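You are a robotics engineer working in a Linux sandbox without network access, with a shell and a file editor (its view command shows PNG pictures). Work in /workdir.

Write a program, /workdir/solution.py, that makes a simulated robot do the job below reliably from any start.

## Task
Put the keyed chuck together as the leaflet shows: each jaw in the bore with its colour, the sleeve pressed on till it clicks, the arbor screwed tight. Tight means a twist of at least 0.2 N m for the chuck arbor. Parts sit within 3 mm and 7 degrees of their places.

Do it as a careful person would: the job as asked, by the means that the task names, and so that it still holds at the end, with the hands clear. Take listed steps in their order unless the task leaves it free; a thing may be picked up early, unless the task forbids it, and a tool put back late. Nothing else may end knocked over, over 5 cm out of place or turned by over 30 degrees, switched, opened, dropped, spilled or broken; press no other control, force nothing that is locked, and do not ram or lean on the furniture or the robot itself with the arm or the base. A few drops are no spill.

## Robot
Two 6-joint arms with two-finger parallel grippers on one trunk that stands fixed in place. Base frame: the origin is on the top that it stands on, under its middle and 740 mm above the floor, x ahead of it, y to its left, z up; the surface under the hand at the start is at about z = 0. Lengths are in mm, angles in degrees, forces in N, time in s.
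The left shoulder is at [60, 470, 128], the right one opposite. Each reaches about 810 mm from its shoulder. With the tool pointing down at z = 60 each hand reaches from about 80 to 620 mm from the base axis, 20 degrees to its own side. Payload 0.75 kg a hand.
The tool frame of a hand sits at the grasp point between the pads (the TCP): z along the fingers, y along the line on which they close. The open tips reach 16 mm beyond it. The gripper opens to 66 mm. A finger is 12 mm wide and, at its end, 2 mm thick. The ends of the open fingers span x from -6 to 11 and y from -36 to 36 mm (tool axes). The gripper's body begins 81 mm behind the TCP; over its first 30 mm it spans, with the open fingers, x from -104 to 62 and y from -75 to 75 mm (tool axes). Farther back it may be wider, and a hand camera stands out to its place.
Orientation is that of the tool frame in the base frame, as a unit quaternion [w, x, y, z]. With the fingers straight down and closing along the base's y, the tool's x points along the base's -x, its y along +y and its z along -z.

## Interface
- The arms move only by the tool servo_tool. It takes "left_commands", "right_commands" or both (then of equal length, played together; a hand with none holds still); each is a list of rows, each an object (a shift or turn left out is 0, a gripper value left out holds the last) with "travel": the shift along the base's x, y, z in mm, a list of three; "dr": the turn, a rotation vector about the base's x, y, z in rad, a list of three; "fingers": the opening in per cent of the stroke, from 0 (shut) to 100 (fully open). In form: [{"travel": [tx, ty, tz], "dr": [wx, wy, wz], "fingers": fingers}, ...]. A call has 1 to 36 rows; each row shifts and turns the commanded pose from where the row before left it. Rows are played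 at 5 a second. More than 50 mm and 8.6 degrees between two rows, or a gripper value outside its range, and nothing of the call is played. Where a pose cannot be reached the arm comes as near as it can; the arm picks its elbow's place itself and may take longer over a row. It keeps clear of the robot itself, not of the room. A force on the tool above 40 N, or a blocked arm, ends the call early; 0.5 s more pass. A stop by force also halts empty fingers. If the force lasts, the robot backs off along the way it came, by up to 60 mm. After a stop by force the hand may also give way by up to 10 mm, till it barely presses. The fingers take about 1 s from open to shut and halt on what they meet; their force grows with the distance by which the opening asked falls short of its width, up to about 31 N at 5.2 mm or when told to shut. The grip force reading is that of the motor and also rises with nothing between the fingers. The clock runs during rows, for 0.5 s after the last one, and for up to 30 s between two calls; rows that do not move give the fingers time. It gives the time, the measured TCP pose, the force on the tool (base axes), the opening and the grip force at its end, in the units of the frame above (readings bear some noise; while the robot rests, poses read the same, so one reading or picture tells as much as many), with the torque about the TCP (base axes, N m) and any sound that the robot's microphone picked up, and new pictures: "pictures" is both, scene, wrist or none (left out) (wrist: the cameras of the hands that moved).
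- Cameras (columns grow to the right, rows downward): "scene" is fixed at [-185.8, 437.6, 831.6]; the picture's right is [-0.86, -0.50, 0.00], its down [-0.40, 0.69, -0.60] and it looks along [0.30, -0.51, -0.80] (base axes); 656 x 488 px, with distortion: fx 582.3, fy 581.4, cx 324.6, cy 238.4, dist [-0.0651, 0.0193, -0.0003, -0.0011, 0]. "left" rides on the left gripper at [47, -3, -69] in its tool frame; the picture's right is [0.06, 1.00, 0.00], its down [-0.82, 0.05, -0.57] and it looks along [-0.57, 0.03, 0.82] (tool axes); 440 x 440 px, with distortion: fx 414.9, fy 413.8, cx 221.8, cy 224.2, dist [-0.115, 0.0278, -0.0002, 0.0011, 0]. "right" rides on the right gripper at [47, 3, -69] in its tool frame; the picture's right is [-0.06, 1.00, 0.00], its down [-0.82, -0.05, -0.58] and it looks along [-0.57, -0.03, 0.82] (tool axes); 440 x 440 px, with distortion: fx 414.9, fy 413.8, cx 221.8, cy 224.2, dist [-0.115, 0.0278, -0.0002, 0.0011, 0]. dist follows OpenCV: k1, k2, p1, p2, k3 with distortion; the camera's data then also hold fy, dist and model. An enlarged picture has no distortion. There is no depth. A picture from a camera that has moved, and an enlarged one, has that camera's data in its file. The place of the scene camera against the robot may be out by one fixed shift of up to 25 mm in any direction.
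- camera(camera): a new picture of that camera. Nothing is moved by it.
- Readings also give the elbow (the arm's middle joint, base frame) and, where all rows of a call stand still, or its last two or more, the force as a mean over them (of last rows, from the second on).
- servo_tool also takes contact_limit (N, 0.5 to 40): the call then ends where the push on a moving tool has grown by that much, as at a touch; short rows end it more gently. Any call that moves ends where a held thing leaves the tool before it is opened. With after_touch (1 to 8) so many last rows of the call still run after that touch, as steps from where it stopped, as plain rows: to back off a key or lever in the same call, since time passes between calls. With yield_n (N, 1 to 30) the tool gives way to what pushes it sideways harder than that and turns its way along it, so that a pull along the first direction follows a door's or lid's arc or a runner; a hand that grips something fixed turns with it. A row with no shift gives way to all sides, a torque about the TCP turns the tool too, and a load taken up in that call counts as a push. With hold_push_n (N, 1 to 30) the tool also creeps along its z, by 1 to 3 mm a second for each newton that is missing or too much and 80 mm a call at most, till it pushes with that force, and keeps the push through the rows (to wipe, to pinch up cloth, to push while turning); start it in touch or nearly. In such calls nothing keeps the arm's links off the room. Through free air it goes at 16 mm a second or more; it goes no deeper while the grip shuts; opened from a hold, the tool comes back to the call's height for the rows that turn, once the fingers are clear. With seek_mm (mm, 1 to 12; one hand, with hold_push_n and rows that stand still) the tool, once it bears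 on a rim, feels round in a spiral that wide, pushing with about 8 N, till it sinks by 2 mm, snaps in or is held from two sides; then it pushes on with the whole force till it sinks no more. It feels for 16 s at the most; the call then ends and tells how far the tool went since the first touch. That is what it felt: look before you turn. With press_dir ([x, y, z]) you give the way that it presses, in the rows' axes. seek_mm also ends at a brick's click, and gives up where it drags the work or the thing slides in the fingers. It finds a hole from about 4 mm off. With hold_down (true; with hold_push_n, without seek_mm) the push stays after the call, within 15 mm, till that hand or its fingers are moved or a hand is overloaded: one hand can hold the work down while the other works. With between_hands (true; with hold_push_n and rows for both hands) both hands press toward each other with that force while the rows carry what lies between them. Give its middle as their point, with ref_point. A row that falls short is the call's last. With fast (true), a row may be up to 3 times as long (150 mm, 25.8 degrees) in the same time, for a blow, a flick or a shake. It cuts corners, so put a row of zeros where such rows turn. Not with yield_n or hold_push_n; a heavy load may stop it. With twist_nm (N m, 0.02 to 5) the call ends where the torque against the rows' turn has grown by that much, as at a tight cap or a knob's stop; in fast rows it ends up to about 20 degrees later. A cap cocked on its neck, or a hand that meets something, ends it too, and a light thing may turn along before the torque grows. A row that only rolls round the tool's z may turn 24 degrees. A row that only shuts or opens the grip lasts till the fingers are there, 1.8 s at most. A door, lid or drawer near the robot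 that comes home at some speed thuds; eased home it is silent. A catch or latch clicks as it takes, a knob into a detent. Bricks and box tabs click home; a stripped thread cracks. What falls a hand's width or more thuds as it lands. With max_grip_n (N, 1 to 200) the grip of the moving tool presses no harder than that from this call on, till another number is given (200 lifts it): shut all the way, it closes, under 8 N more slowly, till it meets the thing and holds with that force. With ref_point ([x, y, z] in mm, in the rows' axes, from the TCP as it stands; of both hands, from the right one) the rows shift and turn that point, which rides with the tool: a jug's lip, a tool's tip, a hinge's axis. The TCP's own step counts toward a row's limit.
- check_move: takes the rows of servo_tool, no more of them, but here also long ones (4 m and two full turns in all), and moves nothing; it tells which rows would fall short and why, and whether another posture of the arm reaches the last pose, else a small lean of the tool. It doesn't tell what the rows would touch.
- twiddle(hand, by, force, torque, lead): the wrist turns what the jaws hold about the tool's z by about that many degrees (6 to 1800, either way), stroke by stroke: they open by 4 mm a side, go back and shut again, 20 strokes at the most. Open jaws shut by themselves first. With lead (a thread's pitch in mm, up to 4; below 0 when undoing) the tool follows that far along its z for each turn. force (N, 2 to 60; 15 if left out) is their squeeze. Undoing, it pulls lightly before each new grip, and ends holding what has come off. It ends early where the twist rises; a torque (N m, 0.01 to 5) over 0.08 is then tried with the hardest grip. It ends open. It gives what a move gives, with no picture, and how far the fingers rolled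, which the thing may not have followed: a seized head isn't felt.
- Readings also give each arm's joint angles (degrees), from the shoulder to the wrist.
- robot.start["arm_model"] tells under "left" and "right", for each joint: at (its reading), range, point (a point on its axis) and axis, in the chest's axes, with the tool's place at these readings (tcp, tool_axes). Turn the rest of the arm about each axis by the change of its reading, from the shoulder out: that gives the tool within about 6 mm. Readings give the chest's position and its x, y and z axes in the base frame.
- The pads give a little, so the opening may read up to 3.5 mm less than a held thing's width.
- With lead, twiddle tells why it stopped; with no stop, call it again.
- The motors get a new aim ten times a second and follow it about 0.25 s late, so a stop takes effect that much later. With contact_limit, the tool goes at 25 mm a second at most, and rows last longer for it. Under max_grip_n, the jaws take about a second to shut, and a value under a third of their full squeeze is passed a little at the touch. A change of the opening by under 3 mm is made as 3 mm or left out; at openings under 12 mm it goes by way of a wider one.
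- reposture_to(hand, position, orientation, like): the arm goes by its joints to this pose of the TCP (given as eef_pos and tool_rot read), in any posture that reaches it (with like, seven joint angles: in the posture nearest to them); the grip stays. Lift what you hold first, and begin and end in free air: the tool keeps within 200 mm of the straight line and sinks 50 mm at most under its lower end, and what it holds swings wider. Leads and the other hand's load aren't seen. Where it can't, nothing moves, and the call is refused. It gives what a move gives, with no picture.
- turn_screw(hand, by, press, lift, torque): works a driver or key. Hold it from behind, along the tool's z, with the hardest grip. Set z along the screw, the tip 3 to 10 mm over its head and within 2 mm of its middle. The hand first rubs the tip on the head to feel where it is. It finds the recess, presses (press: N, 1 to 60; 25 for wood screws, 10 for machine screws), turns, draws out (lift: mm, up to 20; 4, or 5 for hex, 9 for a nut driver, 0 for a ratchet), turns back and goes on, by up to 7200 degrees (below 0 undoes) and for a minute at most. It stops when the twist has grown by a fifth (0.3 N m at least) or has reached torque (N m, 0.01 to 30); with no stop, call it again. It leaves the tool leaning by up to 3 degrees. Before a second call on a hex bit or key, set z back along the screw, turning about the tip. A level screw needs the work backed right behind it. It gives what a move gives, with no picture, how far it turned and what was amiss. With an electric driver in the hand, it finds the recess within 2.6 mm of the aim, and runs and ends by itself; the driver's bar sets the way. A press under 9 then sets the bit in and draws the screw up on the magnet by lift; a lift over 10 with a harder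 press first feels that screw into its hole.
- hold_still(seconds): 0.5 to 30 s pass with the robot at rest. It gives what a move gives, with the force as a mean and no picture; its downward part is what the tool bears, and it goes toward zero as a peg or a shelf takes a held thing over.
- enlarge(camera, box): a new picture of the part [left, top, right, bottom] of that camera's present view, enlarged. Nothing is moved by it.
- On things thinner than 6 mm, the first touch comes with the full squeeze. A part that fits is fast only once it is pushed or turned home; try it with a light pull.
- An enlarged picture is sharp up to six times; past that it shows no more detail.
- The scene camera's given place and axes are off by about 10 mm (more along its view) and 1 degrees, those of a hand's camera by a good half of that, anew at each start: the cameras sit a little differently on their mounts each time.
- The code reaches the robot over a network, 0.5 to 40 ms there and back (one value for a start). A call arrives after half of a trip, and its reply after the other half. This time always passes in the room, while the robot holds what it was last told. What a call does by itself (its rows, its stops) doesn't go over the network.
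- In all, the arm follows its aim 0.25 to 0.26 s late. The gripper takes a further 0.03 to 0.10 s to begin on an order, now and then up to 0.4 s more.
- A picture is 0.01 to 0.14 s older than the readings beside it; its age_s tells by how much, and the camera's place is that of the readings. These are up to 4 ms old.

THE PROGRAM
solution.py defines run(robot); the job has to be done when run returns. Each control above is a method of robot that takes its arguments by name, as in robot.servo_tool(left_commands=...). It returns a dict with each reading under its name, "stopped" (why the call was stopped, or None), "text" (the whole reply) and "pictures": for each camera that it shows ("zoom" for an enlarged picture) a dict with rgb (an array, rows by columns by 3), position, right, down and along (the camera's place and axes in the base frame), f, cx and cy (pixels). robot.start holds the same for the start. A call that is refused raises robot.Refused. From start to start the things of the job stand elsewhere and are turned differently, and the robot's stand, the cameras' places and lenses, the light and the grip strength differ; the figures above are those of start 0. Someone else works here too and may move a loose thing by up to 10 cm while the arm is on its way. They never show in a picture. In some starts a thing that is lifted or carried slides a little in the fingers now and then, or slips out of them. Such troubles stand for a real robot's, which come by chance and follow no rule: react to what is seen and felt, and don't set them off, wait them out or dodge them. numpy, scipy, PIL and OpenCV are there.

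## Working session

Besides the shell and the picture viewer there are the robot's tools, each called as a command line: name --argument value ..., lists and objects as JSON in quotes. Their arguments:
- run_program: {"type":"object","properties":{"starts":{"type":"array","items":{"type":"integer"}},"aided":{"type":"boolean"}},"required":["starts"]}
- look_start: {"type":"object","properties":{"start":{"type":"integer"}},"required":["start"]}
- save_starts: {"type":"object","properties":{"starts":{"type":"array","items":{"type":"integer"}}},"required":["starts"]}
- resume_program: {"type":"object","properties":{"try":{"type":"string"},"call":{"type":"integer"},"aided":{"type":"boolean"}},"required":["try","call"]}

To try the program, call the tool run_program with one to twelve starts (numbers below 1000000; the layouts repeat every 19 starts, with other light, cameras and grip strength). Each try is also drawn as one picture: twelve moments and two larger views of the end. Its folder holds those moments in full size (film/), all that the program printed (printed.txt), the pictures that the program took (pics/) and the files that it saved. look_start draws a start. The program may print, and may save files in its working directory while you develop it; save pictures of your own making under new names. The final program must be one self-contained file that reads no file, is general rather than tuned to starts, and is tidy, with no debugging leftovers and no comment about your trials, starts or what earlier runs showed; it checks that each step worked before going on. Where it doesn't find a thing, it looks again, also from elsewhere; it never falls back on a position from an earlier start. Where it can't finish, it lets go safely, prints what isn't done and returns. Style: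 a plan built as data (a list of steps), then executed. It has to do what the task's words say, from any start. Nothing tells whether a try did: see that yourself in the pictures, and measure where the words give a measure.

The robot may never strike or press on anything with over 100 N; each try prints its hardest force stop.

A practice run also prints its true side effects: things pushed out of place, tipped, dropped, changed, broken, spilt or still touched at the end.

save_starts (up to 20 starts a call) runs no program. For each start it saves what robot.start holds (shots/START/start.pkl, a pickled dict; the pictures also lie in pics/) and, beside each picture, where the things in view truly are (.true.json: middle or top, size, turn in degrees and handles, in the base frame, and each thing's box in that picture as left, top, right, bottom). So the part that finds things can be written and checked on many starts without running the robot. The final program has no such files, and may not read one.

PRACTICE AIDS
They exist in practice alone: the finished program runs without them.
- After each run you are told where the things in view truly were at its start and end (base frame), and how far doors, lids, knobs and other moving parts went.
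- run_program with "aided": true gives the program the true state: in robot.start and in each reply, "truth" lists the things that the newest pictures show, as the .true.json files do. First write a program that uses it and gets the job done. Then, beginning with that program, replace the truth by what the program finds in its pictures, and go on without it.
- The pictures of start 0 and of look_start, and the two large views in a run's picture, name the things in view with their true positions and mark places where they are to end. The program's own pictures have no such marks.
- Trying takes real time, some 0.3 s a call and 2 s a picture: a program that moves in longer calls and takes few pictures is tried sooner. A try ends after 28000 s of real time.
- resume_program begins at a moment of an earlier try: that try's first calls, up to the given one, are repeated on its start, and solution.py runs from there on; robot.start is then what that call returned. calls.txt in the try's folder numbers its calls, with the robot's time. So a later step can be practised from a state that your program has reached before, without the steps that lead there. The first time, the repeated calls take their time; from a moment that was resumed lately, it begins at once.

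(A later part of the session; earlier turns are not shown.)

```bash
cd /workdir && sed -n 1,420p src/h_job.py
```

```text
# ---------------------------------------------------------------- the job

TWIST = .26
SCAN = [(205, 95), (85, 95), (85, 0), (205, 0), (205, -95), (85, -95)]
CLOSE_SCAN = [(260, 120), (170, 130), (70, 120), (70, 40), (170, 50), (260, 40), (260, -40), (170, -50), (70, -40), (70, -120), (170, -130),
              (260, -120)]


class Job:
    def __init__(self, robot):
        self.hands = {name: Hand(robot, name) for name in SIDES}
        self.calibration = Calibration({name: hand.model for name, hand in self.hands.items()})
        self.world, self.place, self.boards, self.overview, self.done = World(), None, {}, {}, set()

    # ------------------------------------------------------------ getting about

    def go(self, hand, pose, width=None):
        for other in self.hands.values():
            if other is not hand and other.side * other.pose[1, 3] < 370:
                self.park(other)
        hand.play(route(self.world, hand, pose, width))

    def park(self, hand):
        hand.play(route(self.world, hand, overhead(210, 410 * hand.side, 260, 10)), pace=45)

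    def look_at(self, hand, target, distance, tilt, unlike=(), skip=()):
        self.go(hand, viewpoint(self.world, hand, target, distance, tilt, unlike, skip), STROKE)
        if hand.width < STROKE - 5:
            hand.spread(STROKE)
        return hand.look()

    # ------------------------------------------------------------ finding things

    def survey(self):
        """Finds the fingers, the body, the boards and the leaflet, and learns the arms' errors."""
        for hand in self.hands.values():
            hand.play(hand.straight(shift(220, hand.pose[1, 3], 280) @ DOWN, overhead(210, 410 * hand.side, 260, 10), step=40), pace=45)
        for hand in self.hands.values():
            spots = ((110, 320), (195, 300), (195, 170), (100, 170), (190, 20))
            views = self.overview[hand.name] = self.sweep(hand, [(x, y * hand.side) for x, y in spots], 265)
            hand.eye, share = find_fingers([view.picture for view in views], hand.model.mount, hand.width)
            if share < .5:
                raise Trouble('the %s fingers were not made out' % hand.name)
            self.measure(4 * [hand], self.overviews(hand.name)[::-1])
            self.find_board(hand)
        self.measure(list(self.hands.values()))
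        self.find_leaflet()

    def sweep(self, hand, spots, height):
        """Pictures from above those of the spots that the hand can get to."""
        views = []
        for x, y in spots:
            poses = np.array([overhead(x + aside, y, height + rise, lean)
                              for rise in (0, 35) for aside in (0, -25, 25, -50, 50) for lean in (35, 26, 16)])
            free = (hand.margin(hand.joints(poses)) > 1) & (self.world.hand_room(poses, hand.width) > 20)
            with contextlib.suppress(Trouble):
                if free.any():
                    self.go(hand, poses[free.argmax()])
                    views.append(hand.look())
        return views

    def measure(self, hands, at_hand=()):
        """Learns the arms' errors from looks at the body by these hands in turn, all over again if the looks do not agree.

        The last of the hands finds the body first, if it can in the views that are at hand.
        """
        calibration, earlier = self.calibration, list(self.calibration.sightings)
        for _ in range(4):
            self.place = None
            if not any(self.see_body(view) is not None for view in at_hand):
                self.seek_body(hands[-1:])
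            self.find_leaflet()
            views, place, missed = [], self.place, 0
            for hand, tilt in zip(hands, (24, 36, 24, 36)):
                views.append(self.look_at(hand, apply(self.world.body, 55 * Z), 215, tilt, views, [BODY]))
                missed += self.see_body(views[-1]) is None
            if missed <= len(hands) / 4 and self.place == place and all(calibration.strain(hand.name) < 4.5 for hand in hands):
                return
            calibration.sightings, at_hand = list(earlier), ()
            calibration.solve()
        raise Trouble('the chuck body does not keep still')

    def overviews(self, *names):
        return [self.hands[name].place_view(view) for name in names for view in self.overview[name]]

    def find_leaflet(self):
        """Finds the line of the leaflet's foot, and then its ends along that line."""
        views = [view for view in self.overviews(*self.overview) if view.pose[0, 3] > 150]
        pose = find_flat(views, LEAFLET, (200, 420, -220, 220), [], range(-130, -49, 2)).pose
        matches = [fit(views, LEAFLET, pose @ shift(x, 0, 0), ((1, 1, 3), 5), slop=(.7, 3)) for x in range(-150, 151, 10)]
        self.world.fixed['leaflet'] = LEAFLET, max(matches, key=lambda match: match.share * match.count ** .3).pose

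    def find_board(self, hand):
        """Finds the board on a hand's side, which serves as a further landmark."""
        shape, calibration = JAW_BOARD if hand.side > 0 else SLEEVE_BOARD, self.calibration
        board = find_flat(self.overviews(hand.name), shape, (0, 280, *sorted(hand.side * np.array([80, 360]))), [(BODY, self.world.body)])
        if board.share < .45:
            raise Trouble('the board on the %s was not found' % hand.name)
        place = calibration.new_place(board.pose)
        self.boards[hand.name + ' board'] = shape, place
        for view in self.overview[hand.name][:4]:
            hand.place_view(view)
            match = fit([view], shape, view.slide(shape, calibration.pose(place), 20, scales=np.arange(.96, 1.041, .01)), (1.5, 5))
            if match.share > .55:
                calibration.add(calibration.sighting(view, match, place))
        self.update()

    def check_board(self, views, spot):
        """Takes note if the board on the side of a spot has been shifted; it then serves as a landmark no longer."""
        name = 'left board' if spot[1] > 0 else 'right board'
        shape, pose = self.world.fixed[name]
        covers = self.world.things(shape)
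        match = fit(views, shape, pose, ((.01, .01, 2), (6, 6, 1.5)), covers, guess=views[0].slide(shape, pose, 36, covers))
        if match.share < .4 and len(views) > 2:
            match = find_flat(views, shape, (-40, 320, spot[1] - 190, spot[1] + 190), covers)
        moved = shift(0, 0, pose[2, 3] - match.pose[2, 3]) @ match.pose
        if match.share > .55 and match.count > 60 and norm(apply(moved @ inv(pose), spot) - spot) > 3.5:
            self.boards.pop(name, None)
            self.world.fixed[name] = shape, moved

    def update(self):
        self.world.move_body(self.calibration.pose(self.place))
        self.world.fixed.update({name: (shape, self.calibration.pose(place)) for name, (shape, place) in self.boards.items()})

    def body_covers(self, view, pose):
        hand = view.hand
        return self.world.fitted(pose) + ([(hand.held.shape, view.grip @ hand.hold)] if hand.held else [])

    def see_body(self, view, search=True):
        """The body's pose as a view shows it, or None. What is seen also improves the arm's model."""
        world, calibration, covers, match = self.world, self.calibration, functools.partial(self.body_covers, view), None
        if self.place is not None:
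            guess = view.slide(BODY, world.body, 14 if search else 6, covers(world.body))
            match = fit([view], BODY, world.body, (1.5, 4) if search else (.5, 1.2), covers(guess), guess=guess)
        if search and (match is None or match.share < .55 or match.count < 60):
            match = max(filter(None, (match, find_body(view, covers))), key=quality, default=None)
        if match is None or match.share < (.45 if match.count > 60 else .6) or match.count < 35 or angle(match.pose[:3, 2], Z) > 12:
            return None
        if self.place is None or calibration.surprise(calibration.sighting(view, match, self.place)) > 5.5:
            if not search:
                return None
            self.place = calibration.new_place(match.pose)
        calibration.add(calibration.sighting(view, match, self.place))
        self.update()
        view.hand.place_view(view)
        return fit([view], BODY, world.body, (.15, (.7, .7, .4)), covers(world.body), (4, 3, 2), slop=(.01, .05)).pose

    def seek_body(self, hands):
        """Looks for the body over the middle of the table, best with an empty hand."""
        for hand in sorted(hands, key=lambda hand: (hand.held is not None, abs(hand.pose[1, 3]))):
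            for y in (0, 70, -70):
                if any(self.see_body(view) is not None for view in self.sweep(hand, [(170, y)], 250)):
                    return
        raise Trouble('the chuck body was not found')

    def sight_body(self, hand, goal):
        """Looks at the body with the hand turned as at a pose near it, from where it shows past the hand's load."""
        world, view, options = self.world, copy.copy(self.overview[hand.name][0]), []
        offsets = lattice(*[np.arange(-66, 67, 22)] * 2, (0, 20, 45, 70))
        poses = np.array([shift(offset) @ goal for offset in offsets])
        free = (world.load_room(hand, poses, hand.width) > 9) & (hand.margin(hand.joints(poses)) > 0)
        for distance, k in sorted(zip(norm(offsets[free], axis=1) / 40, np.flatnonzero(free))):
            if options and min(options)[0] < distance - 6:
                break
            view.grip, view.pose, view.covers = poses[k], poses[k] @ hand.eye, [(fingers_shape(hand.width), poses[k])]
            options.append((distance - min(len(view.outline(BODY, world.body, self.body_covers(view, world.body))) / 40, 6), k))
        if not options:
            raise Trouble('no place from which the %s hand can see the chuck' % hand.name)
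        self.go(hand, poses[min(options)[1]])
        view = hand.look()
        if hand.held:
            self.see_hold(hand, view)
        return self.see_body(view)

    def approach(self, hand, goal):
        """Makes sure of the body from near a pose given in its frame; tells whether it stands where it was thought to."""
        before = self.world.body
        if self.sight_body(hand, before @ goal) is None:
            self.seek_body(self.hands.values())
        return alike(self.world.body, before, 8, 4)

    def scan(self, hand, middle, parts, spots=SCAN):
        """Looks for parts on the stretch of the table about y = middle: quickly for those that show clearly, then thoroughly."""
        world, box = self.world, (-70, 340, middle - 205, middle + 205)
        views = self.sweep(hand, [(x, middle + hand.side * y) for x, y in spots], 170)
        if middle:
            self.check_board(views, np.array([140, middle, 0]))
        for known, floors, places, least in (([*world.fixed.values(), (BODY, world.body)], (0, 9), 4, .52), ([], FLOORS, 12, .33)):
            chart = Chart(views, box, 1.7, known)
            allowed = world.clearance(np.dstack([chart.grid, np.full(chart.grid.shape[:2], 25)]), JAW_BOARD, SLEEVE_BOARD, *world.parts) > 4
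            for part in parts:
                if part.pose is None:
                    for other in world.parts:
                        if other.pose is not None and (known or other.shape is part.shape):
                            chart.forget(apply(other.pose, other.shape.points))
                    merit, covers = functools.partial(world.merit, part), world.things()
                    matches = find_part(chart, part.shape, ways_to_lie(part.shape, rests(part.kind, floors), 15), covers, merit, places, 7, allowed)
                    matches += [fit(views, part.shape, pose, (3, 2), covers, (5, 3, 2)) for pose in world.holders(part)]
                    part.leads = [match.pose for match in sorted(matches, key=merit, reverse=True)[:3] if merit(match) > least]
                    part.pose = part.leads.pop(0) if part.leads else None

    def find_parts(self):
        for hand in self.hands.values():
            self.scan(hand, 245 * hand.side, [part for part in self.world.parts if part.side == hand.name])

    def nearer_hand(self, part, y):
        return self.hands[part.side if abs(y) < 110 else 'left' if y > 0 else 'right']

    def locate(self, part):
        """Makes sure of a part's pose; where it is not as expected, the table is searched."""
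        stretches = sorted((245, 0, -245), key=lambda y: abs(y - part.last_y))
        for middle in (None, *stretches):
            if middle is not None:
                self.scan(self.nearer_hand(part, middle), middle, [part], CLOSE_SCAN)
            while part.pose is not None:
                if self.examine(self.nearer_hand(part, part.middle()[1]), part):
                    part.last_y, part.leads = part.middle()[1], []
                    return
                part.pose = part.leads.pop(0) if part.leads else None
        part.on_body = part.seat = free_seats(self.world, part)[0] if part.seat is None else part.seat
        raise Trouble('the %s was not found on the table' % part.name)

    def examine(self, hand, part):
        """Takes two close looks at where a part is thought to be; tells whether it is there."""
        world, middle, views = self.world, part.middle(), []
        for tilt in (12, 36):
            views.append(self.look_at(hand, middle, 165, tilt, views, [part.shape]))
        self.check_board(views, middle)
        covers, merit = world.things(part), functools.partial(world.merit, part)
        chart = Chart(views, (middle[0] - 55, middle[0] + 55, middle[1] - 55, middle[1] + 55), 1)
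        near, floors = norm(chart.grid - middle[:2], axis=2) < 22, FLOORS[:2 + (norm((middle - world.body[:3, 3])[:2]) < 90)]
        matches = find_part(chart, part.shape, [[part.pose]], covers, merit, 1, 1, near)
        if part.kind == 'half' or max(map(merit, matches), default=0) < .6:
            matches += find_part(chart, part.shape, ways_to_lie(part.shape, rests(part.kind, floors), 12), covers, merit, 2, 10, near)
        if part.kind == 'half' and matches:
            likeliest = max(matches, key=merit).pose
            matches += [fit(views, HALF, likeliest @ turn(Z, yaw), (12, 5), covers, (4, 3, 2, 2)) for yaw in range(-24, 25, 8)]
        matches = [match for match in matches if merit(match) > .42]
        if matches:
            part.pose = world.grounded(part, max(matches, key=merit).pose)
        return bool(matches)

    # ------------------------------------------------------------ taking a part

    def pick(self, hand, part, grasp, grip):
        """Takes a part and lifts it."""
        hold = inv(grip) @ part.pose
        hand.spread(opening(grasp.width))
        self.go(hand, grip @ shift(0, 0, -30))
        view, covers = hand.look(), self.world.things(part)
        match = fit([view], part.shape, part.pose, (1.5, 1.5), covers, (6, 4, 3, 2), slop=(.01, .05),
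                    guess=view.slide(part.shape, part.pose, 16, covers))
        if quality(match) < .35 or gap(match.pose, part.pose)[0] > 8:
            raise Trouble('the %s is no longer where it was' % part.name)
        ray, rise = apply(match.pose, part.shape.middle) - view.pose[:3, 3], apply(match.pose, part.shape.middle)[2] - part.middle()[2]
        seen = shift(ray / ray[2] * (np.clip(rise, -1, 1) - rise)) @ match.pose
        grip = hand.reachable(seen @ inv(hold))
        hand.play(hand.straight(grip @ shift(0, 0, -14)), pace=12)
        hand.settle(grip @ shift(0, 0, -14), within=1.5)
        hand.play(hand.straight(grip), pace=6)
        hand.settle(grip, within=1.1, weights=(1, 1, 1))
        hand.squeeze(part.force)
        if not (hand.gripping and grasp.width - 5 < hand.width < grasp.width + 2):
            hand.spread(opening(grasp.width))
            self.withdraw(hand)
            raise Trouble('the fingers did not close properly on the %s' % part.name)
        hold = inv(hand.pose) @ seen
        hand.take(part, grasp, shift(0, apply(inv(grip) @ seen, grasp.site)[1] - apply(hold, grasp.site)[1], 0) @ hold)
        rise = part.pose[:3, 2] * 34 if part.kind in ('jaw', 'arbor') and part.pose[2, 2] > .9 else 22 * Z
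        fitted, part.pose, part.on_body = part.on_body is not None, None, None
        if fitted:
            self.draw_back(hand)
        else:
            part.seat = None
            hand.play(hand.straight(hand.reachable(shift(rise) @ hand.pose)), pace=8)
        self.see_hold(hand, hand.look())

    def see_hold(self, hand, view):
        """Finds how the part lies between the fingers; one that has shifted there gets a new first hold."""
        part, view = hand.held, copy.copy(view)
        if hand.lost_hold():
            raise Trouble('the %s slipped out of the fingers' % part.name)
        view.covers = [*view.covers, (BODY, self.world.body), *self.world.fitted(self.world.body)]
        hold, found = fit_hold(view, part.shape, hand.first_hold, hand.hold), find_hold(view, part.shape, hand.hold, hand.grasp.site)
        clarity, rival = evidence(view, part.shape, hold), evidence(view, part.shape, found)
        if rival > max(1.15 * clarity + (1.5 if clarity < .75 * hand.clarity else 6), 9):
            hand.first_hold, hold, clarity = found, found, rival
        if clarity > 4:
            hand.hold, hand.clarity = hold, clarity

    # ------------------------------------------------------------ bringing it to the chuck

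    def present(self, hand, part):
        """Chooses a seat for the held part and brings the part before it; returns the part's spin."""
        world = self.world
        for _ in range(4):
            cost, [(seat, spin)] = seat_costs(world, hand, part, [hand.grasp._replace(pose=inv(hand.hold))], -1.4)
            if cost[0] >= NEVER / 9:
                raise Trouble('the %s cannot be fitted as it is held' % part.name)
            if self.approach(hand, seat @ part.way[0] @ spin @ inv(hand.hold)):
                break
        else:
            raise Trouble('the chuck body does not keep still')
        part.seat = seat
        self.go(hand, world.body @ seat @ part.way[0] @ spin @ inv(hand.hold))
        return spin

    def aim(self, hand, body, pose, within):
        """Brings the held part to a pose in the body's frame and looks; returns the body's pose as it shows from there."""
        goal = hand.reachable(body @ pose @ inv(hand.hold))
        if gap(goal, hand.pose)[0] > 4:
            hand.play(hand.straight(goal), pace=8)
        hand.settle(goal, hand.hold[:3, 3], within)
        view = hand.look()
        self.see_hold(hand, view)
        seen = self.see_body(view, search=False)
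        return body if seen is None else seen

    def slide_in(self, hand, near, home, force, short=2):
        """Moves the held part along a line in short steps, pushing where it is held up; tells whether it got through."""
        point, length = hand.hold[:3, 3], gap(near, home)[0]
        way = unit(apply(home, point) - apply(near, point))
        for gone in np.r_[np.arange(7, length - 2, 7), length]:
            goal = blend(near, home, gone / length)
            for push in (0, force / 2, force):
                hand.play(hand.straight(goal, step=3), pace=3, touching=True, push=(push * way, point))
                if hand.miss(goal, point) @ way < 2:
                    break
            else:
                break
        through = hand.miss(home, point) @ way < short
        hand.relax()
        return through

    def lower(self, hand, part):
        """Brings the held part onto its seat. If it shifts in the fingers on the way, it is drawn back and presented anew."""
        planned = None
        for attempt, nudge in enumerate([*3 * [(0, 0)], (1, 0), (-.5, .9), (-.5, -.9), (-1.4, 0), (.7, -1.2), (.7, 1.2)]):
            if planned is None or not alike(hand.hold, planned, 5, 7):
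                self.draw_back(hand)
                spin, planned = self.present(hand, part), hand.hold
                far, near, home = (part.seat @ offset @ spin for offset in part.way)
                if part.kind == 'half' and any(half.on_body is not None for half in self.world.halves()):
                    if overhang(inv(planned)) > 10.5:
                        raise Trouble('the fingers would push the other nut half off the collar')
                    home = home @ shift(max(overhang(inv(planned)) / 2 - 3, 0), 0, 0)
                body = self.aim(hand, self.world.body, far, 2)
            if alike(hand.hold, planned, 5, 7):
                body = self.aim(hand, body, near, 1.5)
            if alike(hand.hold, planned, 5, 7):
                start, goal = (hand.reachable(shift(*nudge, 0) @ body @ pose @ inv(hand.hold)) for pose in (near, home))
                hand.settle(start, hand.hold[:3, 3], part.play, weights=(1, 1, .3))
                through = self.slide_in(hand, start, goal, part.push, part.short + (part.kind == 'ring') * attempt / 3)
                if through and part.kind in ('half', 'sleeve'):
                    hand.settle(goal, apply(hand.hold, 2 * part.shape.middle * Z), .8, weights=(1, 1, .3))
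                self.see_hold(hand, hand.look())
                off = inv(body @ home) @ hand.pose @ hand.hold
                if through and norm(off[:2, 3]) < 4.5 and off[2, 3] < part.short + 3 and angle(off[:3, 2], Z) < 9:
                    return
        raise Trouble('the %s does not go into its place' % part.name)

    def draw_back(self, hand):
        """Draws the held part clear of its seat, the way it came; one that sticks is let go where it is."""
        part = hand.held
        for offset in part.way[1::-1] if part.seat is not None else ():
            seat, here = self.world.body @ part.seat, (hand.pose @ hand.hold)[:3, 3]
            goal = hand.reachable(shift((seat @ offset)[:3, 3] - here) @ hand.pose)
            if norm(offset[:3, 3]) > norm(here - seat[:3, 3]) + 1 and not self.slide_in(hand, hand.pose, goal, 14, 8):
                part.on_body, part.fast = inv(self.world.body) @ hand.pose @ hand.hold, True
                self.let_go(hand)
                raise Trouble('the %s sticks in the chuck' % part.name)
        part.seat = None

    def let_go(self, hand):
        part, pose = hand.held, hand.pose @ hand.hold
        hand.spread(min(hand.grasp.width + (4.5 if part.kind == 'jaw' else 7), STROKE))
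        hand.held, part.pose = None, pose
        self.withdraw(hand)

    def withdraw(self, hand):
        """Draws the fingers back along themselves, as far as the arm reaches."""
        path = [np.clip(q, JOINT_LOW - 1, JOINT_HIGH + 1) for q in hand.straight(hand.pose @ shift(0, 0, -30))]
        hand.play([hand.q, *(q for q in path if hand.margin(q) > -1.5)], pace=10)

    def set_down(self, hand, wished=()):
        """Lays the held part down; if it shifts in the fingers on the way, its place is chosen anew."""
        part = hand.held
        for _ in range(3):
            grip, planned = laying_grip(self.world, hand, wished), hand.hold
            rest = grip @ planned
            lift = shift(0, 0, 30 if part.kind in ('jaw', 'arbor') and rest[2, 2] > .9 else 14)
            self.go(hand, hand.reachable(lift @ grip))
            self.see_hold(hand, hand.look())
            if alike(hand.hold, planned, 4, 5):
                grip = hand.reachable(rest @ inv(hand.hold))
                break
        hand.settle(hand.reachable(lift @ grip), hand.hold[:3, 3], 1.2)
        self.slide_in(hand, hand.pose, shift(0, 0, -1) @ grip, 3)
        self.let_go(hand)
        part.pose = rest

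    def fetch(self, part):
        """Takes a loose part so that it can be fitted, by way of other resting places if need be; returns the hand."""
        for _ in range(5):
            self.locate(part)
            move = allowed_move(best_move, self.world, self.hands, part)
            self.pick(move.hand, part, move.grasp, move.grip)
            if move.rests is None:
                return move.hand
            self.set_down(move.hand, move.rests)
        raise Trouble('the %s does not come to lie so that it can be fitted' % part.name)

    def reject(self, part, fault):
        """Takes a badly fitted part off the chuck again."""
        self.done.discard(part.name)
        for hand in self.hands.values():
            hand.heard = ''
        move = allowed_move(easiest_move, self.world, self.hands, part)
```

```bash
cd /workdir && sed -n 420,720p src/h_job.py
```

```text
        move = allowed_move(easiest_move, self.world, self.hands, part)
        self.pick(move.hand, part, move.grasp, move.grip)
        raise Trouble('the %s %s' % (part.name, fault))

    def install(self, name):
        """Brings a part onto its seat and makes sure of it there."""
        world, part = self.world, self.world.part(name)
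        if part.on_body is None:
            if part.kind == 'half' and all(half.on_body is None for half in world.halves()):
                choose_nut_seats(world, self.hands)
            hand = self.fetch(part)
            self.lower(hand, part)
            part.on_body = part.seat
            self.let_go(hand)
        if not self.seated(part):
            self.reject(part, 'does not sit in its place')

    # ------------------------------------------------------------ work at the chuck

    def hand_at_chuck(self):
        return min(self.hands.values(), key=lambda hand: norm(hand.pose[:3, 3] - self.world.body[:3, 3]))

    def inspect(self, *parts, close_up=0):
        """Finds how parts sit on the chuck; a part that is not there has to be fetched anew.

        It returns enlarged views of what lies within `close_up` mm of their middle.
        """
        world, hand, views, close_ups = self.world, self.hand_at_chuck(), [], []
        world.move_body(world.body)
        target = np.mean([part.middle() for part in parts], 0)
        target[2] = apply(parts[0].pose, parts[0].shape.points)[:, 2].max() - 25 * (parts[0].kind == 'arbor')
        for tilt in (24, 40):
            views.append(self.look_at(hand, target, 155, tilt, views, [part.shape for part in parts]))
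            if self.see_body(views[-1]) is None and len(views) == 1:
                self.seek_body(self.hands.values())
                raise Trouble('the chuck body was not where it had been')
            if close_up:
                close_ups.append(hand.enlarge(views[-1], target, close_up))
        views = [hand.place_view(view) for view in views]
        for part in parts:
            guesses = [part.pose] + [world.body @ part.seat @ offset for offset in STRAYS[part.kind]]
            matches = [fit(views, part.shape, guess, (4, 2.5), world.things(part), (6, 4, 3, 2)) for guess in guesses]
            match = max(matches, key=lambda match: quality(match) - (part.kind == 'half') * gap(match.pose, part.pose)[1] / 250)
            part.pose, part.on_body = match.pose, inv(world.body) @ match.pose
            if quality(match) < .3:
                part.pose, part.on_body, part.last_y = None, None, world.body[1, 3]
                self.done.discard(part.name)
                raise Trouble('the %s is not on the chuck' % part.name)
        return [hand.place_view(view) for view in close_ups]

    def seated(self, part):
        """Whether a part sits well enough for the next step; a jaw or the ring that hangs is pressed down."""
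        distance, degrees = {'jaw': (2.5, 7), 'half': (9, 20), 'sleeve': (11, 6), 'ring': (1.8, 5), 'arbor': (10, 7)}[part.kind]
        for pressed in range(3):
            self.inspect(part)
            if part.astray()[0] < distance + .7 * pressed and part.astray()[1] < degrees:
                if part.kind in ('jaw', 'ring'):
                    part.on_body = part.seat
                return True
            if pressed == 2 or part.kind not in ('jaw', 'ring') or part.astray()[1] > 12 or norm((inv(part.seat) @ part.on_body)[:2, 3]) > 3:
                break
            self.press(part, 2 if part.kind == 'jaw' else 22, 8)
        return False

    def come_to(self, hand, pose, width):
        """Brings the empty fingers to a pose in the body's frame; returns the body's pose as it shows from there."""
        for _ in range(3):
            before = self.world.body
            self.go(hand, before @ pose @ shift(0, 0, -25), width)
            hand.spread(width)
            body = self.see_body(hand.look())
            if body is None and not self.approach(hand, pose @ shift(0, 0, -25)):
                continue
            if alike(self.world.body, before, 5, 4):
                if body is None:
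                    body = self.world.body
                    self.go(hand, body @ pose @ shift(0, 0, -25))
                hand.play(hand.straight(body @ pose), pace=6)
                hand.settle(body @ pose, within=1, weights=(1, 1, .7))
                return body
        raise Trouble('the chuck body does not keep still')

    def press(self, part, width, force):
        """Pushes on the top of a part on the chuck with both fingertips, ever harder, till it snaps or the force is reached."""
        world, hand = self.world, self.hand_at_chuck()
        top = part.seat @ shift(0, 0, apply(inv(part.seat) @ part.on_body, part.shape.points)[:, 2].max() + 6)
        poses = np.array([top @ turn(Z, spin) @ turn(Y, lean) @ DOWN @ shift(np.clip(-lean / 3, -5, 5), 0, -TIP)
                          for spin, lean in lattice(range(0, 360, 15), range(-40, 41, 5))])
        cost = 3 * (1 + poses[:, 2, 2]) + np.abs(hand.joints(world.body @ poses) - hand.q).max(1) / 90
        for trial in (shift(-10 * top[:3, 2]) @ poses, poses @ shift(0, 0, -25)):
            cost += pose_costs(world, hand, world.body @ trial, (width,), part, need=-1)
        if cost.min() >= NEVER / 9:
            raise Trouble('the %s cannot be pressed' % part.name)
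        body = self.come_to(hand, poses[cost.argmin()], width)
        pose, way, hand.heard = body @ poses[cost.argmin()], -(body @ top)[:3, 2], ''
        for push in np.r_[4, 4, 4, 4, np.arange(8, force + 1, 4)]:
            goal = shift(way * (-hand.miss(pose, TIP * Z) @ way)) @ pose
            if not hand.play([hand.joints(goal)], touching=True, push=(push * way, TIP * Z)) or 'snap' in hand.heard:
                break
        hand.relax()
        hand.play(hand.straight(pose), pace=6)
        return 'snap' in hand.heard

    def read_nut(self):
        """How the halves lie on the collar: the turn of their split, their gape across it and their slip along it."""
        world, halves = self.world, self.world.halves()
        close_ups = self.inspect(*halves, close_up=31)
        for half in halves:
            if angle(half.on_body[:3, 2], Z) > 8 or half.on_body[2, 3] > COLLAR + 3:
                self.reject(half, 'does not lie on the collar')
        apart, ring = (halves[0].on_body - halves[1].on_body)[:3, 3], halves[0].seat.copy()
        ring[:2, 3] = np.mean([half.on_body[:2, 3] for half in halves], 0)
        if apart @ ring[:3, 0] > .5:
            ring = ring @ turn(Z, np.mean([heading((inv(half.seat) @ half.on_body)[:3, 0]) for half in halves]))
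        else:
            ring = ring @ turn(Z, split_turn(close_ups, world.body @ ring, world.things(*halves)))
        gape, slip, _ = apart @ ring[:3, :3]
        return wrap(heading(ring[:3, 0]), 180), max(gape, 0), slip

    def close_nut(self):
        """Brings the halves together round the jaws and turns their split to where the leaflet shows it."""
        halves = self.world.halves()
        if self.world.part('sleeve').on_body is not None:
            return
        for leeway in np.arange(8) / 4:
            yaw, gape, slip = self.read_nut()
            if abs(slip) > 4.2 and gape < 1:
                self.reject(halves[1], 'has slid past the other half')
            finished = abs(yaw) < 3.6 + leeway and np.hypot(gape, slip) < 1.2 + leeway
            if not finished:
                sweep = -yaw * (abs(yaw) >= 3.6 + leeway and abs(slip) < 1.7 + leeway)
                yaw += self.grip_nut(yaw, sweep, heading((gape + 1, slip)))
            for half in halves:
                half.seats = nut_seats(yaw)
                half.on_body = half.seat = min(half.seats, key=lambda seat: gap(seat, half.on_body)[1])
            if finished:
                return
        raise Trouble('the nut does not close')

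    def grip_nut(self, yaw, sweep, offset):
        """Turns the nut by up to `sweep` and returns that turn, or just closes the fingers to its width, aslant by `offset`.

        Under a firm grip the halves slide past each other, unless it is nearly square to their split.
        """
        def bias(azimuths):
            slant = wrap(azimuths - 90, 180)
            if sweep:
                return np.abs(slant) / 12 + 9 * (np.abs(slant) > 11) + NEVER * (np.abs(slant) > 21)
            return ((slant - np.clip(.8 * offset, -35, 35)) / 12) ** 2

        world, centre = self.world, shift(0, 0, COLLAR + 6) @ turn(Z, yaw)
        sweeps = [(sweep, 0), (sweep / 2, 6), (sweep / 4, 12)]
        hand, grips = best_orbit(world, self.hands, world.body @ centre, 12.5, (STROKE, 52), world.halves(), sweeps, bias)
        body = self.come_to(hand, centre @ grips[0], STROKE)
        if sweep:
            hand.squeeze(10)
            hand.play([hand.joints(body @ centre @ grip) for grip in grips[1:]], pace=20, touching=True, twist_nm=.4)
            hand.relax()
        else:
            hand.spread(48.4)
        hand.spread(62)
        self.withdraw(hand)
        return heading((grips[-1] @ inv(grips[0]))[:3, 0])

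    def click_sleeve(self):
        """Presses the sleeve on till it clicks."""
        sleeve = self.world.part('sleeve')
        clicked = any('snap' in hand.heard for hand in self.hands.values())
        for _ in range(3):
            clicked = clicked or self.press(sleeve, 38, 32)
            self.inspect(sleeve)
            if clicked or sleeve.astray()[1] > 5:
                break
        if sleeve.astray()[0] > (3.5 if clicked or sleeve.fast else 1):
            self.reject(sleeve, 'does not go home')
        if not clicked:
            print('the sleeve was pressed fully down, but no click was heard')
        sleeve.on_body = sleeve.seat

    def screw(self, turns):
        """Turns the arbor in, stroke by stroke, by so many turns or till it has resisted twice; tells whether it has.

        Once it has resisted the strokes are short, since fingers that slip on it drag the stand along.
        """
        world, arbor, stops = self.world, self.world.part('arbor'), []
        height = arbor.on_body[2, 3]
        hand, grips = best_orbit(world, self.hands, world.body @ shift(0, 0, height + 25), 9, (38, 26), [arbor],
                                 [(-sweep, 600 / sweep) for sweep in range(40, 171, 10)])
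        axis = self.come_to(hand, shift(0, 0, height + 25) @ grips[0], 38)
        while turns > 0 and sum(stops[-4:]) < 2:
            if len(stops) % 5 == 4 or any(stops[-3:]):
                match = fit([hand.look()], ARBOR, axis @ shift(0, 0, height), (.3, (2, 2, .7)), world.things(arbor), slop=(.01, .05))
                if quality(match) > .3:
                    axis = shift(*(match.pose - axis)[:2, 3], 0) @ axis
            resisted, gone = self.stroke(hand, axis @ shift(0, 0, height + 25) @ grips[:5 if any(stops[-3:]) else None])
            stops.append(resisted)
            turns, height = turns - max(gone, .05), max(height - PITCH * gone, arbor.seat[2, 3])
            arbor.on_body = shift(0, 0, height)
        world.move_body(world.body)
        self.withdraw(hand)
        return sum(stops[-4:]) == 2

    def stroke(self, hand, poses):
        """Grips the arbor, turns it along the poses and goes back open; returns whether it resisted, and the turns made."""
        path, head = [hand.joints(pose) for pose in poses], 9 * Z
        if hand.settle(poses[0], head, 1.6, weights=(1, 1, .8)) > 5:
            raise Trouble('the open fingers are held up at the arbor')
        hand.squeeze(200)
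        if not 22 < hand.width < 28:
            raise Trouble('the fingers did not close properly on the arbor')
        whole = hand.play(path[1:], pace=42, touching=True, push=(-3 * Z, head), twist_nm=TWIST)
        resisted = 'torque' in (hand.reply['stopped'] or '')
        if whole and norm(hand.miss(poses[-1], head)[:2]) > 5.5:
            raise Trouble('the arbor has shifted')
        reached = int(np.argmin([gap(pose, hand.pose)[1] for pose in poses]))
        hand.spread(38)
        hand.play(path[:max(reached, 1)][::-1], pace=42)
        return resisted, gap(poses[0], poses[reached])[1] / 360

    def tighten_arbor(self):
        """Screws the arbor down till it resists, or till the fingers have slipped on it at their hardest grip."""
        arbor, tight = self.world.part('arbor'), False
        for _ in range(6):
            self.inspect(arbor)
            if arbor.astray()[1] > 7:
                self.reject(arbor, 'stands askew')
            thread = max(arbor.on_body[2, 3] - arbor.seat[2, 3], 0)
            if thread < 1.5 and tight:
                return
            tight = self.screw(thread / PITCH + 1.3) or thread < 1.5
        raise Trouble('the arbor does not screw in')

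    # ------------------------------------------------------------ after trouble

    def recover(self):
        """Leaves both hands empty and free, with what they held laid down."""
        for hand in self.hands.values():
            hand.balks.append(hand.q)
            hand.relax()
            part = hand.held
            if part and hand.lost_hold():
                hand.held, part.on_body, part.last_y = None, part.seat, hand.pose[1, 3]
            elif part:
                self.draw_back(hand)
                self.set_down(hand)
            elif hand.gripping:
                hand.spread(min(hand.width + 12, STROKE))


# ---------------------------------------------------------------- the plan

Step = collections.namedtuple('Step', 'name action arguments relies_on', defaults=[(), None])

PLAN = [
    Step('survey of the table', Job.survey),
    Step('search for the parts', Job.find_parts),
    *(Step(name, Job.install, [name]) for name in ('red jaw', 'yellow jaw', 'blue jaw', 'first nut half', 'second nut half')),
    Step('closing of the nut', Job.close_nut),
    Step('sleeve', Job.install, ['sleeve'], 'closing of the nut'),
    Step('click of the sleeve', Job.click_sleeve, (), 'closing of the nut'),
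    Step('back ring', Job.install, ['back ring']),
    Step('arbor', Job.install, ['arbor']),
    Step('tightening of the arbor', Job.tighten_arbor),
]
TRIES = 7


def execute(job, robot):
    """Works off the plan; after trouble, it goes on with the first step that is not, or no longer, done."""
    setbacks = collections.Counter()
    while len(job.done) < len(PLAN) and max(setbacks.values(), default=0) < TRIES:
        step = next(step for step in PLAN if step.name not in job.done)
        try:
            step.action(job, *step.arguments)
            job.done.add(step.name)
        except (Trouble, robot.Refused) as trouble:
            print('%s: %s' % (step.name, trouble))
            setbacks[step.name] += 1
            job.done.discard(step.relies_on)
            for _ in range(3):
                with contextlib.suppress(Trouble, robot.Refused):
                    job.recover()
                    break


def run(robot):
    job = Job(robot)
    execute(job, robot)
    for hand in job.hands.values():
        with contextlib.suppress(Trouble, robot.Refused):
            if hand.held:
                job.let_go(hand)
            job.park(hand)
    missing = [step.name for step in PLAN if step.name not in job.done]
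    print('not done: ' + ', '.join(missing) if missing else 'the chuck is assembled')
```

```bash
cd /workdir && cat src/f_hand.py src/d_model.py
```

```text
# ---------------------------------------------------------------- one arm with its gripper and camera

STROKE = 66
REAR_ROOM = {'left': 190, 'right': 114}
DOWN = frame(np.diag([-1., 1, -1]))


class Trouble(Exception):
    """Something did not go as planned; the step is taken up again from what is seen."""


def read_pose(reply, name):
    w, x, y, z = reply[name + '_tool_rot']
    return frame(Rotation.from_quat([x, y, z, w]).as_matrix(), reply[name + '_eef_pos'])


def camera_pose(picture):
    axes = np.array([picture['right'], picture['down'], picture['along']]).T
    return frame(Rotation.from_matrix(axes).as_matrix(), picture['position'])


def row_between(a, b, count=1):
    """The row that, played so many times, takes the tool from one pose to the other."""
    return {'travel': ((b - a)[:3, 3] / count).tolist(), 'dr': (rotvec(b @ inv(a)) / count).tolist()}


class Hand:
    """Works in true poses of the grip, whose frame is tied to the fingertips as the camera sees them.

    A moving joint trails its command by the friction band; `slack` is how far it trails now.
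    """
    SPRINGS, BAND = np.radians([260, 260, 300, 55, 55, 30]), np.array([.15, .64, .3, .2, .22, .15])
    SAG = np.array([0, .1, .09, .3, .1, 0])

    def __init__(self, robot, name):
        self.robot, self.name, self.side = robot, name, SIDES[name]
        mount = inv(read_pose(robot.start, name)) @ camera_pose(robot.start['pictures'][name])
        self.model, self.eye = ArmModel(self.side, mount), mount
        self.slack, self.held, self.hold, self.heard, self.balks = np.zeros(6), None, None, '', []
        self.read(robot.start)

    def read(self, reply):
        self.q = joints_for(self.side, read_pose(reply, self.name))
        self.width, self.gripping, self.reply = reply[self.name + '_width'], reply[self.name + '_grip_force'] > 2.5, reply

    @property
    def pose(self):
        return self.pose_at(self.q)

    def pose_at(self, q):
        return self.model.camera(q) @ inv(self.eye)

    def joints(self, pose):
        return self.model.readings(pose @ self.eye, exact=pose.ndim == 2)

    def margin(self, q):
        """How many degrees keep the joints from their limits, and the upper arm from the wall behind it."""
        rear = -UPPER_ARM[2] * np.sin(np.radians(q[..., :2])).prod(-1)
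        return np.minimum(joint_margin(q), (REAR_ROOM[self.name] - rear) / 4)

    def reachable(self, pose):
        """The pose, leant about the fingertips as little as it takes to keep the joints within their ranges."""
        tips = apply(pose, 12 * Z)
        poses = np.array([turn(axis, lean, tips) @ pose for lean in range(9) for axis in (Y, self.side * -X, -Y, self.side * X)])
        return poses[(self.margin(self.joints(poses)) > -.6).argmax()]

    def misgivings(self, q):
        """A cost for joint angles near those at which something went wrong."""
        return sum(3 * ramp(np.abs(q - balk).max(-1), 22, 6) for balk in self.balks)

    def slopes(self, point):
        """Turn (rad) and shift of a point of the grip, per degree of each joint."""
        _, frames, axes = chain(self.side, self.q)
        return twists(shift(apply(self.pose, point)), axes, frames[:, :3, 3])

    def order(self, q):
        """The tool pose to be commanded for the arm to sag to these joint angles."""
        return chain(self.side, q - self.SAG * weight_torques(self.side, q))[0]

    def may_go(self, pose, width):
        """Whether the robot lets the hand come to a pose from behind, or would keep it off the arm's base."""
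        if norm((pose[:3, 3] - shoulder(self.side))[:2]) > 200:
            return True
        if abs(self.width - width) > 3:
            self.spread(width)
        behind = self.joints(pose @ shift(0, 0, -40))
        poses = [self.order(q) for q in (*np.linspace(self.q, behind, 4), self.joints(pose))]
        rows = [row_between(a, b) for a, b in zip(poses, poses[1:])]
        return 'fall short' not in self.robot.check_move(**{self.name + '_commands': rows})['text']

    def send(self, commands, fingers=None, **options):
        """Plays joint commands as rows; tells whether all of them were played."""
        rows, last = [], self.order(self.q + self.slack)
        for command in commands:
            pose = self.order(command)
            distance, degrees = gap(pose, last)
            count = 1 + int(max(distance / 49, degrees / 8.4))
            rows += count * [row_between(last, pose, count)]
            last = pose
        if fingers is not None:
            rows[:1] = [{**(rows[0] if rows else {}), 'fingers': float(np.clip(100 * fingers / STROKE, 0, 100))}]
        aim = commands[-1] if len(commands) else self.q + self.slack
        for first in range(0, len(rows), 36):
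            self.read(self.robot.servo_tool(**{self.name + '_commands': rows[first:first + 36]}, pictures='none', **options))
            self.heard += self.reply['text'].lower()
            if self.reply['stopped'] or 'out of reach' in self.reply['text']:
                self.slack = np.zeros(6)
                return False
        self.slack = aim - self.q
        return True

    def play(self, path, pace=35, touching=False, push=None, **options):
        """Follows joint waypoints at `pace` mm a row, allowing for friction. Unless `touching`, the way is to be free.

        `push` is a (force, point of the grip) that builds up on the way.
        """
        steps, start = [self.q], self.q
        if self.margin(np.array(path)).min() < min(-1.6, self.margin(self.q) - .5):
            raise Trouble('a pose is out of reach')
        for goal in path:
            distance, degrees = gap(chain(self.side, steps[-1])[0], chain(self.side, goal)[0])
            count = 1 + int(max(distance, degrees * 5, np.abs(goal - steps[-1]).max() * 5) / pace)
            steps += list(np.linspace(steps[-1], goal, count + 1)[1:])
        if pace > 10 and len(steps) > 2:
            steps[-1:] = [goal + share * (steps[-2] - goal) for share in (.4, .12, 0)]
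        lead, turned, commands = np.zeros(6), self.q, []
        load = np.zeros(6) if push is None else np.degrees(self.slopes(push[1])[3:].T @ push[0]) / 1000 / self.SPRINGS
        for i, q in enumerate(steps[1:], 1):
            moving = np.abs(q - turned) > .04
            lead, turned = np.where(moving, np.sign(q - turned) * self.BAND, lead), np.where(moving, q, turned)
            commands.append(q + lead + load * i / (len(steps) - 1))
        whole = self.send(commands + commands[-1:] * 2 + [goal + load], **options)
        if not touching:
            if not whole:
                self.balks.append(goal)
                raise Trouble('the %s arm was stopped: %s' % (self.name, self.reply['stopped'] or 'out of reach'))
            self.slack = np.clip(self.slack, -self.BAND, self.BAND) / 2 * (np.abs(self.q - start).max() < 3)
        return whole

    def straight(self, *poses, step=8):
        """Joint waypoints along straight lines from here through the poses."""
        path, last = [], self.pose
        for pose in poses:
            count = 1 + int(max(gap(pose, last)) / step)
            path += [self.joints(blend(last, pose, k / count)) for k in range(1, count + 1)]
            last = pose
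        return path

    def miss(self, pose, point):
        return apply(pose, point) - apply(self.pose, point)

    def settle(self, pose, point=(0, 0, 10), within=.6, tries=9, weights=(1, 1, .5)):
        """Nudges the joints till a point of the grip is where the pose puts it; returns how far off it stays.

        A joint that moves at all slips by a little more or less than asked, so as few are moved as will do.
        A hand that comes no nearer is held up by something, and stops pushing.
        """
        scale, offs, strain = np.r_[np.degrees([.45] * 3), weights], [0, 0], np.zeros(6)
        for left in range(tries, -1, -1):
            error = scale * np.r_[rotvec(pose @ inv(self.pose)), self.miss(pose, point)]
            offs.append(norm(error[3:]))
            if min(offs[-3:]) > max(2.5, .6 * offs[-3]) or norm(self.slopes(point)[3:] @ strain) > 3.5:
                self.slack += strain
                self.relax()
                break
            if not left or offs[-1] < within * (1 if left > 3 else 1.5) and norm(error[:3]) < .75:
                break
            options, slopes = [], scale[:, None] * self.slopes(point)
            for moved in itertools.islice(itertools.product((0, 1), repeat=6), 1, None):
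                some = slopes * moved
                step = np.linalg.solve(some.T @ some + .03 * np.eye(6), some.T @ error)
                options.append((np.sum((error - some @ step) ** 2) + np.sum((.16 * some) ** 2), step.tolist()))
            goal = self.q + min(options)[1]
            self.play([goal], pace=9)
            strain += goal - self.q - self.slack
        return offs[-1]

    def relax(self):
        """Takes off whatever push is left."""
        self.send([self.q])

    def take(self, part, grasp, hold):
        self.held, self.grasp, self.hold, self.first_hold, self.clarity = part, grasp, hold, hold, 0

    def lost_hold(self):
        return not self.gripping or self.width < max(self.grasp.width - 5, .8)

    def spread(self, width):
        self.send([], fingers=width, max_grip_n=200)

    def squeeze(self, force):
        self.send([], fingers=0, max_grip_n=force)

    def look(self):
        return self.view_in(self.robot.camera(camera=self.name), self.name)

    def enlarge(self, view, point, radius):
        """An enlarged view of what lies round a point in the present one."""
        half = min(view.focal[0] * radius / norm(point - view.pose[:3, 3]), 150)
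        middle = np.clip(view.project(point), half, view.size - 1 - half)
        return self.view_in(self.robot.enlarge(camera=self.name, box=np.int32([*(middle - half), *(middle + half)]).tolist()), 'zoom')

    def view_in(self, reply, name):
        picture, self.heard = reply['pictures'][name], self.heard + reply['text'].lower()
        view = View(picture, None)
        view.hand, view.picture, view.width = self, picture, self.width
        view.q = joints_for(self.side, camera_pose(picture) @ inv(self.model.mount))
        return self.place_view(view)

    def place_view(self, view):
        """Sets a view's pose and covers by what is now known of the arm."""
        view.grip = self.pose_at(view.q)
        view.pose, view.covers = view.grip @ self.eye, [(fingers_shape(view.width), view.grip)]
        return view


# ---------------------------------------------------------------- the arms' kinematics and their calibration

SIDES = {'left': 1, 'right': -1}
UPPER_ARM, FOREARM, HAND = np.array([60., 0, 300]), 300., 199.7
JOINT_LOW, JOINT_HIGH = np.array([-30, -95, 28, -100, 15, -165]), np.array([74.5, 66, 160, 100, 121, 165])
MASSES = [(1, 1., (15, 0, 190)), (2, .5, (0, 0, 100)), (2, .5, (0, 0, 260)), (4, .4, (0, 0, 40)), (5, .7, (-10, 0, 110))]


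def shoulder(side):
    return np.array([60., 470 * side, 128])


def chain(side, q):
    """The tool pose at these joint angles, with each joint's frame and axis."""
    axes = [-side * Z, Y, Y, -side * Z, Y, -side * Z]
    links = [shoulder(side), (0, 0, 0), UPPER_ARM, Z * FOREARM, (0, 0, 0), (0, 0, 0)]
    frames, pose = [], np.eye(4)
    for axis, link, value in zip(axes, links, q):
        pose = pose @ frame(rotation(np.radians(value) * axis), link)
        frames.append(pose)
    return pose @ shift(Z * HAND), np.array(frames), np.array([f[:3, :3] @ axis for f, axis in zip(frames, axes)])


def joints_for(side, poses):
    """Joint angles for one tool pose or a stack of them."""
    wrist = poses[..., :3, 3] - HAND * poses[..., :3, 2] - shoulder(side)
    swing, span, upper = np.arctan2(wrist[..., 1], wrist[..., 0]), norm(wrist, axis=-1), norm(UPPER_ARM)
    lean = np.arccos(wrist[..., 2] / span)
    first, second = (np.arccos(np.clip((a * a + span * span - b * b) / (2 * a * span), -1, 1)) for a, b in ((upper, FOREARM), (FOREARM, upper)))
    first, second = lean - first - np.arctan2(*UPPER_ARM[::2]), lean + second
    c, s, cf, sf = np.cos(swing), np.sin(swing), np.cos(second), np.sin(second)
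    forearm = np.stack([np.stack(row, -1) for row in ((c * cf, s * cf, -sf), (-s, c, 0 * c), (c * sf, s * sf, cf))], -2)
    m = forearm @ poses[..., :3, :3]
    twist, roll = np.arctan2(m[..., 1, 2], m[..., 0, 2]), np.arctan2(m[..., 2, 1], -m[..., 2, 0])
    return np.degrees(np.stack([-side * swing, first, second - first, -side * twist, np.arccos(m[..., 2, 2]), -side * roll], -1))


def joint_margin(q):
    return np.minimum(q - JOINT_LOW, JOINT_HIGH - q).min(-1)


def weight_torques(side, q):
    """The torque of the arm's own weight on each joint, in N m."""
    _, frames, axes = chain(side, q)
    torques = np.zeros(6)
    for link, mass, place in MASSES:
        levers = apply(frames[link], place) - frames[:link + 1, :3, 3]
        torques[:link + 1] += (np.cross(levers, -Z * mass * 9.81e-3) * axes[:link + 1]).sum(1)
    return torques


def twists(pose, axes, points):
    """Steps of a pose, in its own frame, per degree about each of the axes."""
    return np.radians(np.c_[axes @ pose[:3, :3], np.cross(axes, pose[:3, 3] - points) @ pose[:3, :3]]).T


class ArmModel:
    """Where an arm's camera truly is for given joint readings.

    Its 30 numbers, six of each: joint offsets, joint gains, sag per N m, the base's error and the camera mount's error.
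    """
    SPREAD = np.array([[3] * 6, [.6] * 6, [.01, .1, .15, .6, .5, .3], [.2, .2, .2, 1.5, 1.5, 1.5], [.6, .6, .6, 5, 5, 5]]).ravel()
    MIDDLE, SCALE = np.array([62, 10, 90, 20, 88, 20]), np.r_[[np.radians(1)] * 3, 1, 1, 1]

    def __init__(self, side, mount):
        self.side, self.mount, self.errors = side, mount, np.zeros((5, 6))

    def causes(self, q):
        return np.array([np.ones(6), np.radians(q - self.MIDDLE), weight_torques(self.side, q) - (0, 7, 4.8, 0, 0, 0)])

    def base(self):
        return shift(shoulder(self.side)) @ motion(self.errors[3] * self.SCALE) @ shift(-shoulder(self.side))

    def lens(self):
        return self.mount @ motion(self.errors[4] * self.SCALE)

    def camera(self, q, slopes=False):
        causes = self.causes(q)
        tool, frames, axes = chain(self.side, q + (causes * self.errors[:3]).sum(0))
        camera = tool @ self.lens()
        if not slopes:
            return self.base() @ camera
        joints, slide = twists(camera, axes, frames[:, :3, 3]), np.r_[np.zeros((3, 3)), camera[:3, :3].T]
        return self.base() @ camera, np.hstack(
            [*(joints * cause for cause in causes), twists(camera, np.eye(3), shoulder(self.side)), slide, np.diag(self.SCALE)])

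    def readings(self, camera, exact=True):
        """The joint readings that put the camera at a pose; for a stack of poses, to within half a degree."""
        true = joints_for(self.side, inv(self.base()) @ camera @ inv(self.lens()))
        q = true - self.errors[0] - self.errors[1] * np.radians(true - self.MIDDLE)
        return true - (self.causes(q) * self.errors[:3]).sum(0) if exact else q


Sighting = collections.namedtuple('Sighting', 'hand q place seen weight')


class Calibration:
    """Fits both arms' models, and the places of things that stand flat on the table, to all sightings of them."""
    JITTER = np.r_[[np.radians(.12)] * 3, .3, .3, .3]

    def __init__(self, models):
        self.models, self.places, self.sightings, self.doubt = models, [], [], None

    def new_place(self, pose):
        self.places.append(np.array([*pose[:2, 3], heading(pose[:3, 0])]))
        return len(self.places) - 1

    def pose(self, place):
        x, y, yaw = self.places[place]
        return shift(x, y, 0) @ turn(Z, yaw)

    def sighting(self, view, match, place):
        seen = inv(view.pose) @ match.pose
        rot, at = seen[:3, :3], seen[:3, 3]
        carry = np.block([[rot, np.zeros((3, 3))], [np.cross(at, rot.T).T, rot]])
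        doubt = carry @ inv(match.information / 6 + np.diag([10, 10, 10, 1e-3, 1e-3, 1e-3])) @ carry.T + np.diag(self.JITTER ** 2)
        return Sighting(view.hand.name, view.q, place, seen, np.linalg.cholesky(inv(doubt)).T)

    def misfit(self, sighting):
        """A sighting's weighted error, its slopes, and the numbers of the state that they belong to."""
        camera, slopes = self.models[sighting.hand].camera(sighting.q, True)
        pose = self.pose(sighting.place)
        moves = np.c_[np.r_[np.zeros((3, 2)), camera[:2, :3].T], twists(camera, Z[None], pose[:3, 3])]
        index = np.r_[30 * list(self.models).index(sighting.hand) + np.arange(30), 60 + 3 * sighting.place + np.arange(3)]
        return sighting.weight @ step_of(inv(camera) @ pose @ inv(sighting.seen)), sighting.weight @ np.c_[-slopes, moves], index

    def surprise(self, sighting):
        """By how many standard deviations a new sighting differs from what is expected."""
        error, slopes, index = self.misfit(sighting)
        return np.sqrt(error @ np.linalg.solve(slopes @ self.doubt[np.ix_(index, index)] @ slopes.T + np.eye(6), error))

    def strain(self, hand):
        """How far, in standard deviations all told, an arm's model and its sightings are from what is to be expected."""
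        misfits = [self.misfit(sighting)[0] for sighting in self.sightings if sighting.hand == hand]
        return norm(np.concatenate([self.models[hand].errors.ravel() / ArmModel.SPREAD, *misfits]))

    def add(self, sighting):
        self.sightings.append(sighting)
        self.solve()

    def solve(self):
        hands = list(self.models)
        for _ in range(3):
            state = np.concatenate([self.models[hand].errors.ravel() for hand in hands] + self.places)
            prior = np.r_[np.tile(ArmModel.SPREAD, 2) ** -2., np.zeros(3 * len(self.places))]
            normal, push = np.diag(prior + 1e-6), -prior * state
            for sighting in self.sightings:
                error, slopes, index = self.misfit(sighting)
                trust = 1 / np.sqrt(1 + error @ error / 16)
                normal[np.ix_(index, index)] += trust * slopes.T @ slopes
                push[index] -= trust * slopes.T @ error
            self.doubt = inv(normal)
            state = state + self.doubt @ push
            for i, hand in enumerate(hands):
                self.models[hand].errors = state[30 * i:30 * i + 30].reshape(5, 6)
            self.places = list(state[60:].reshape(-1, 3))
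```

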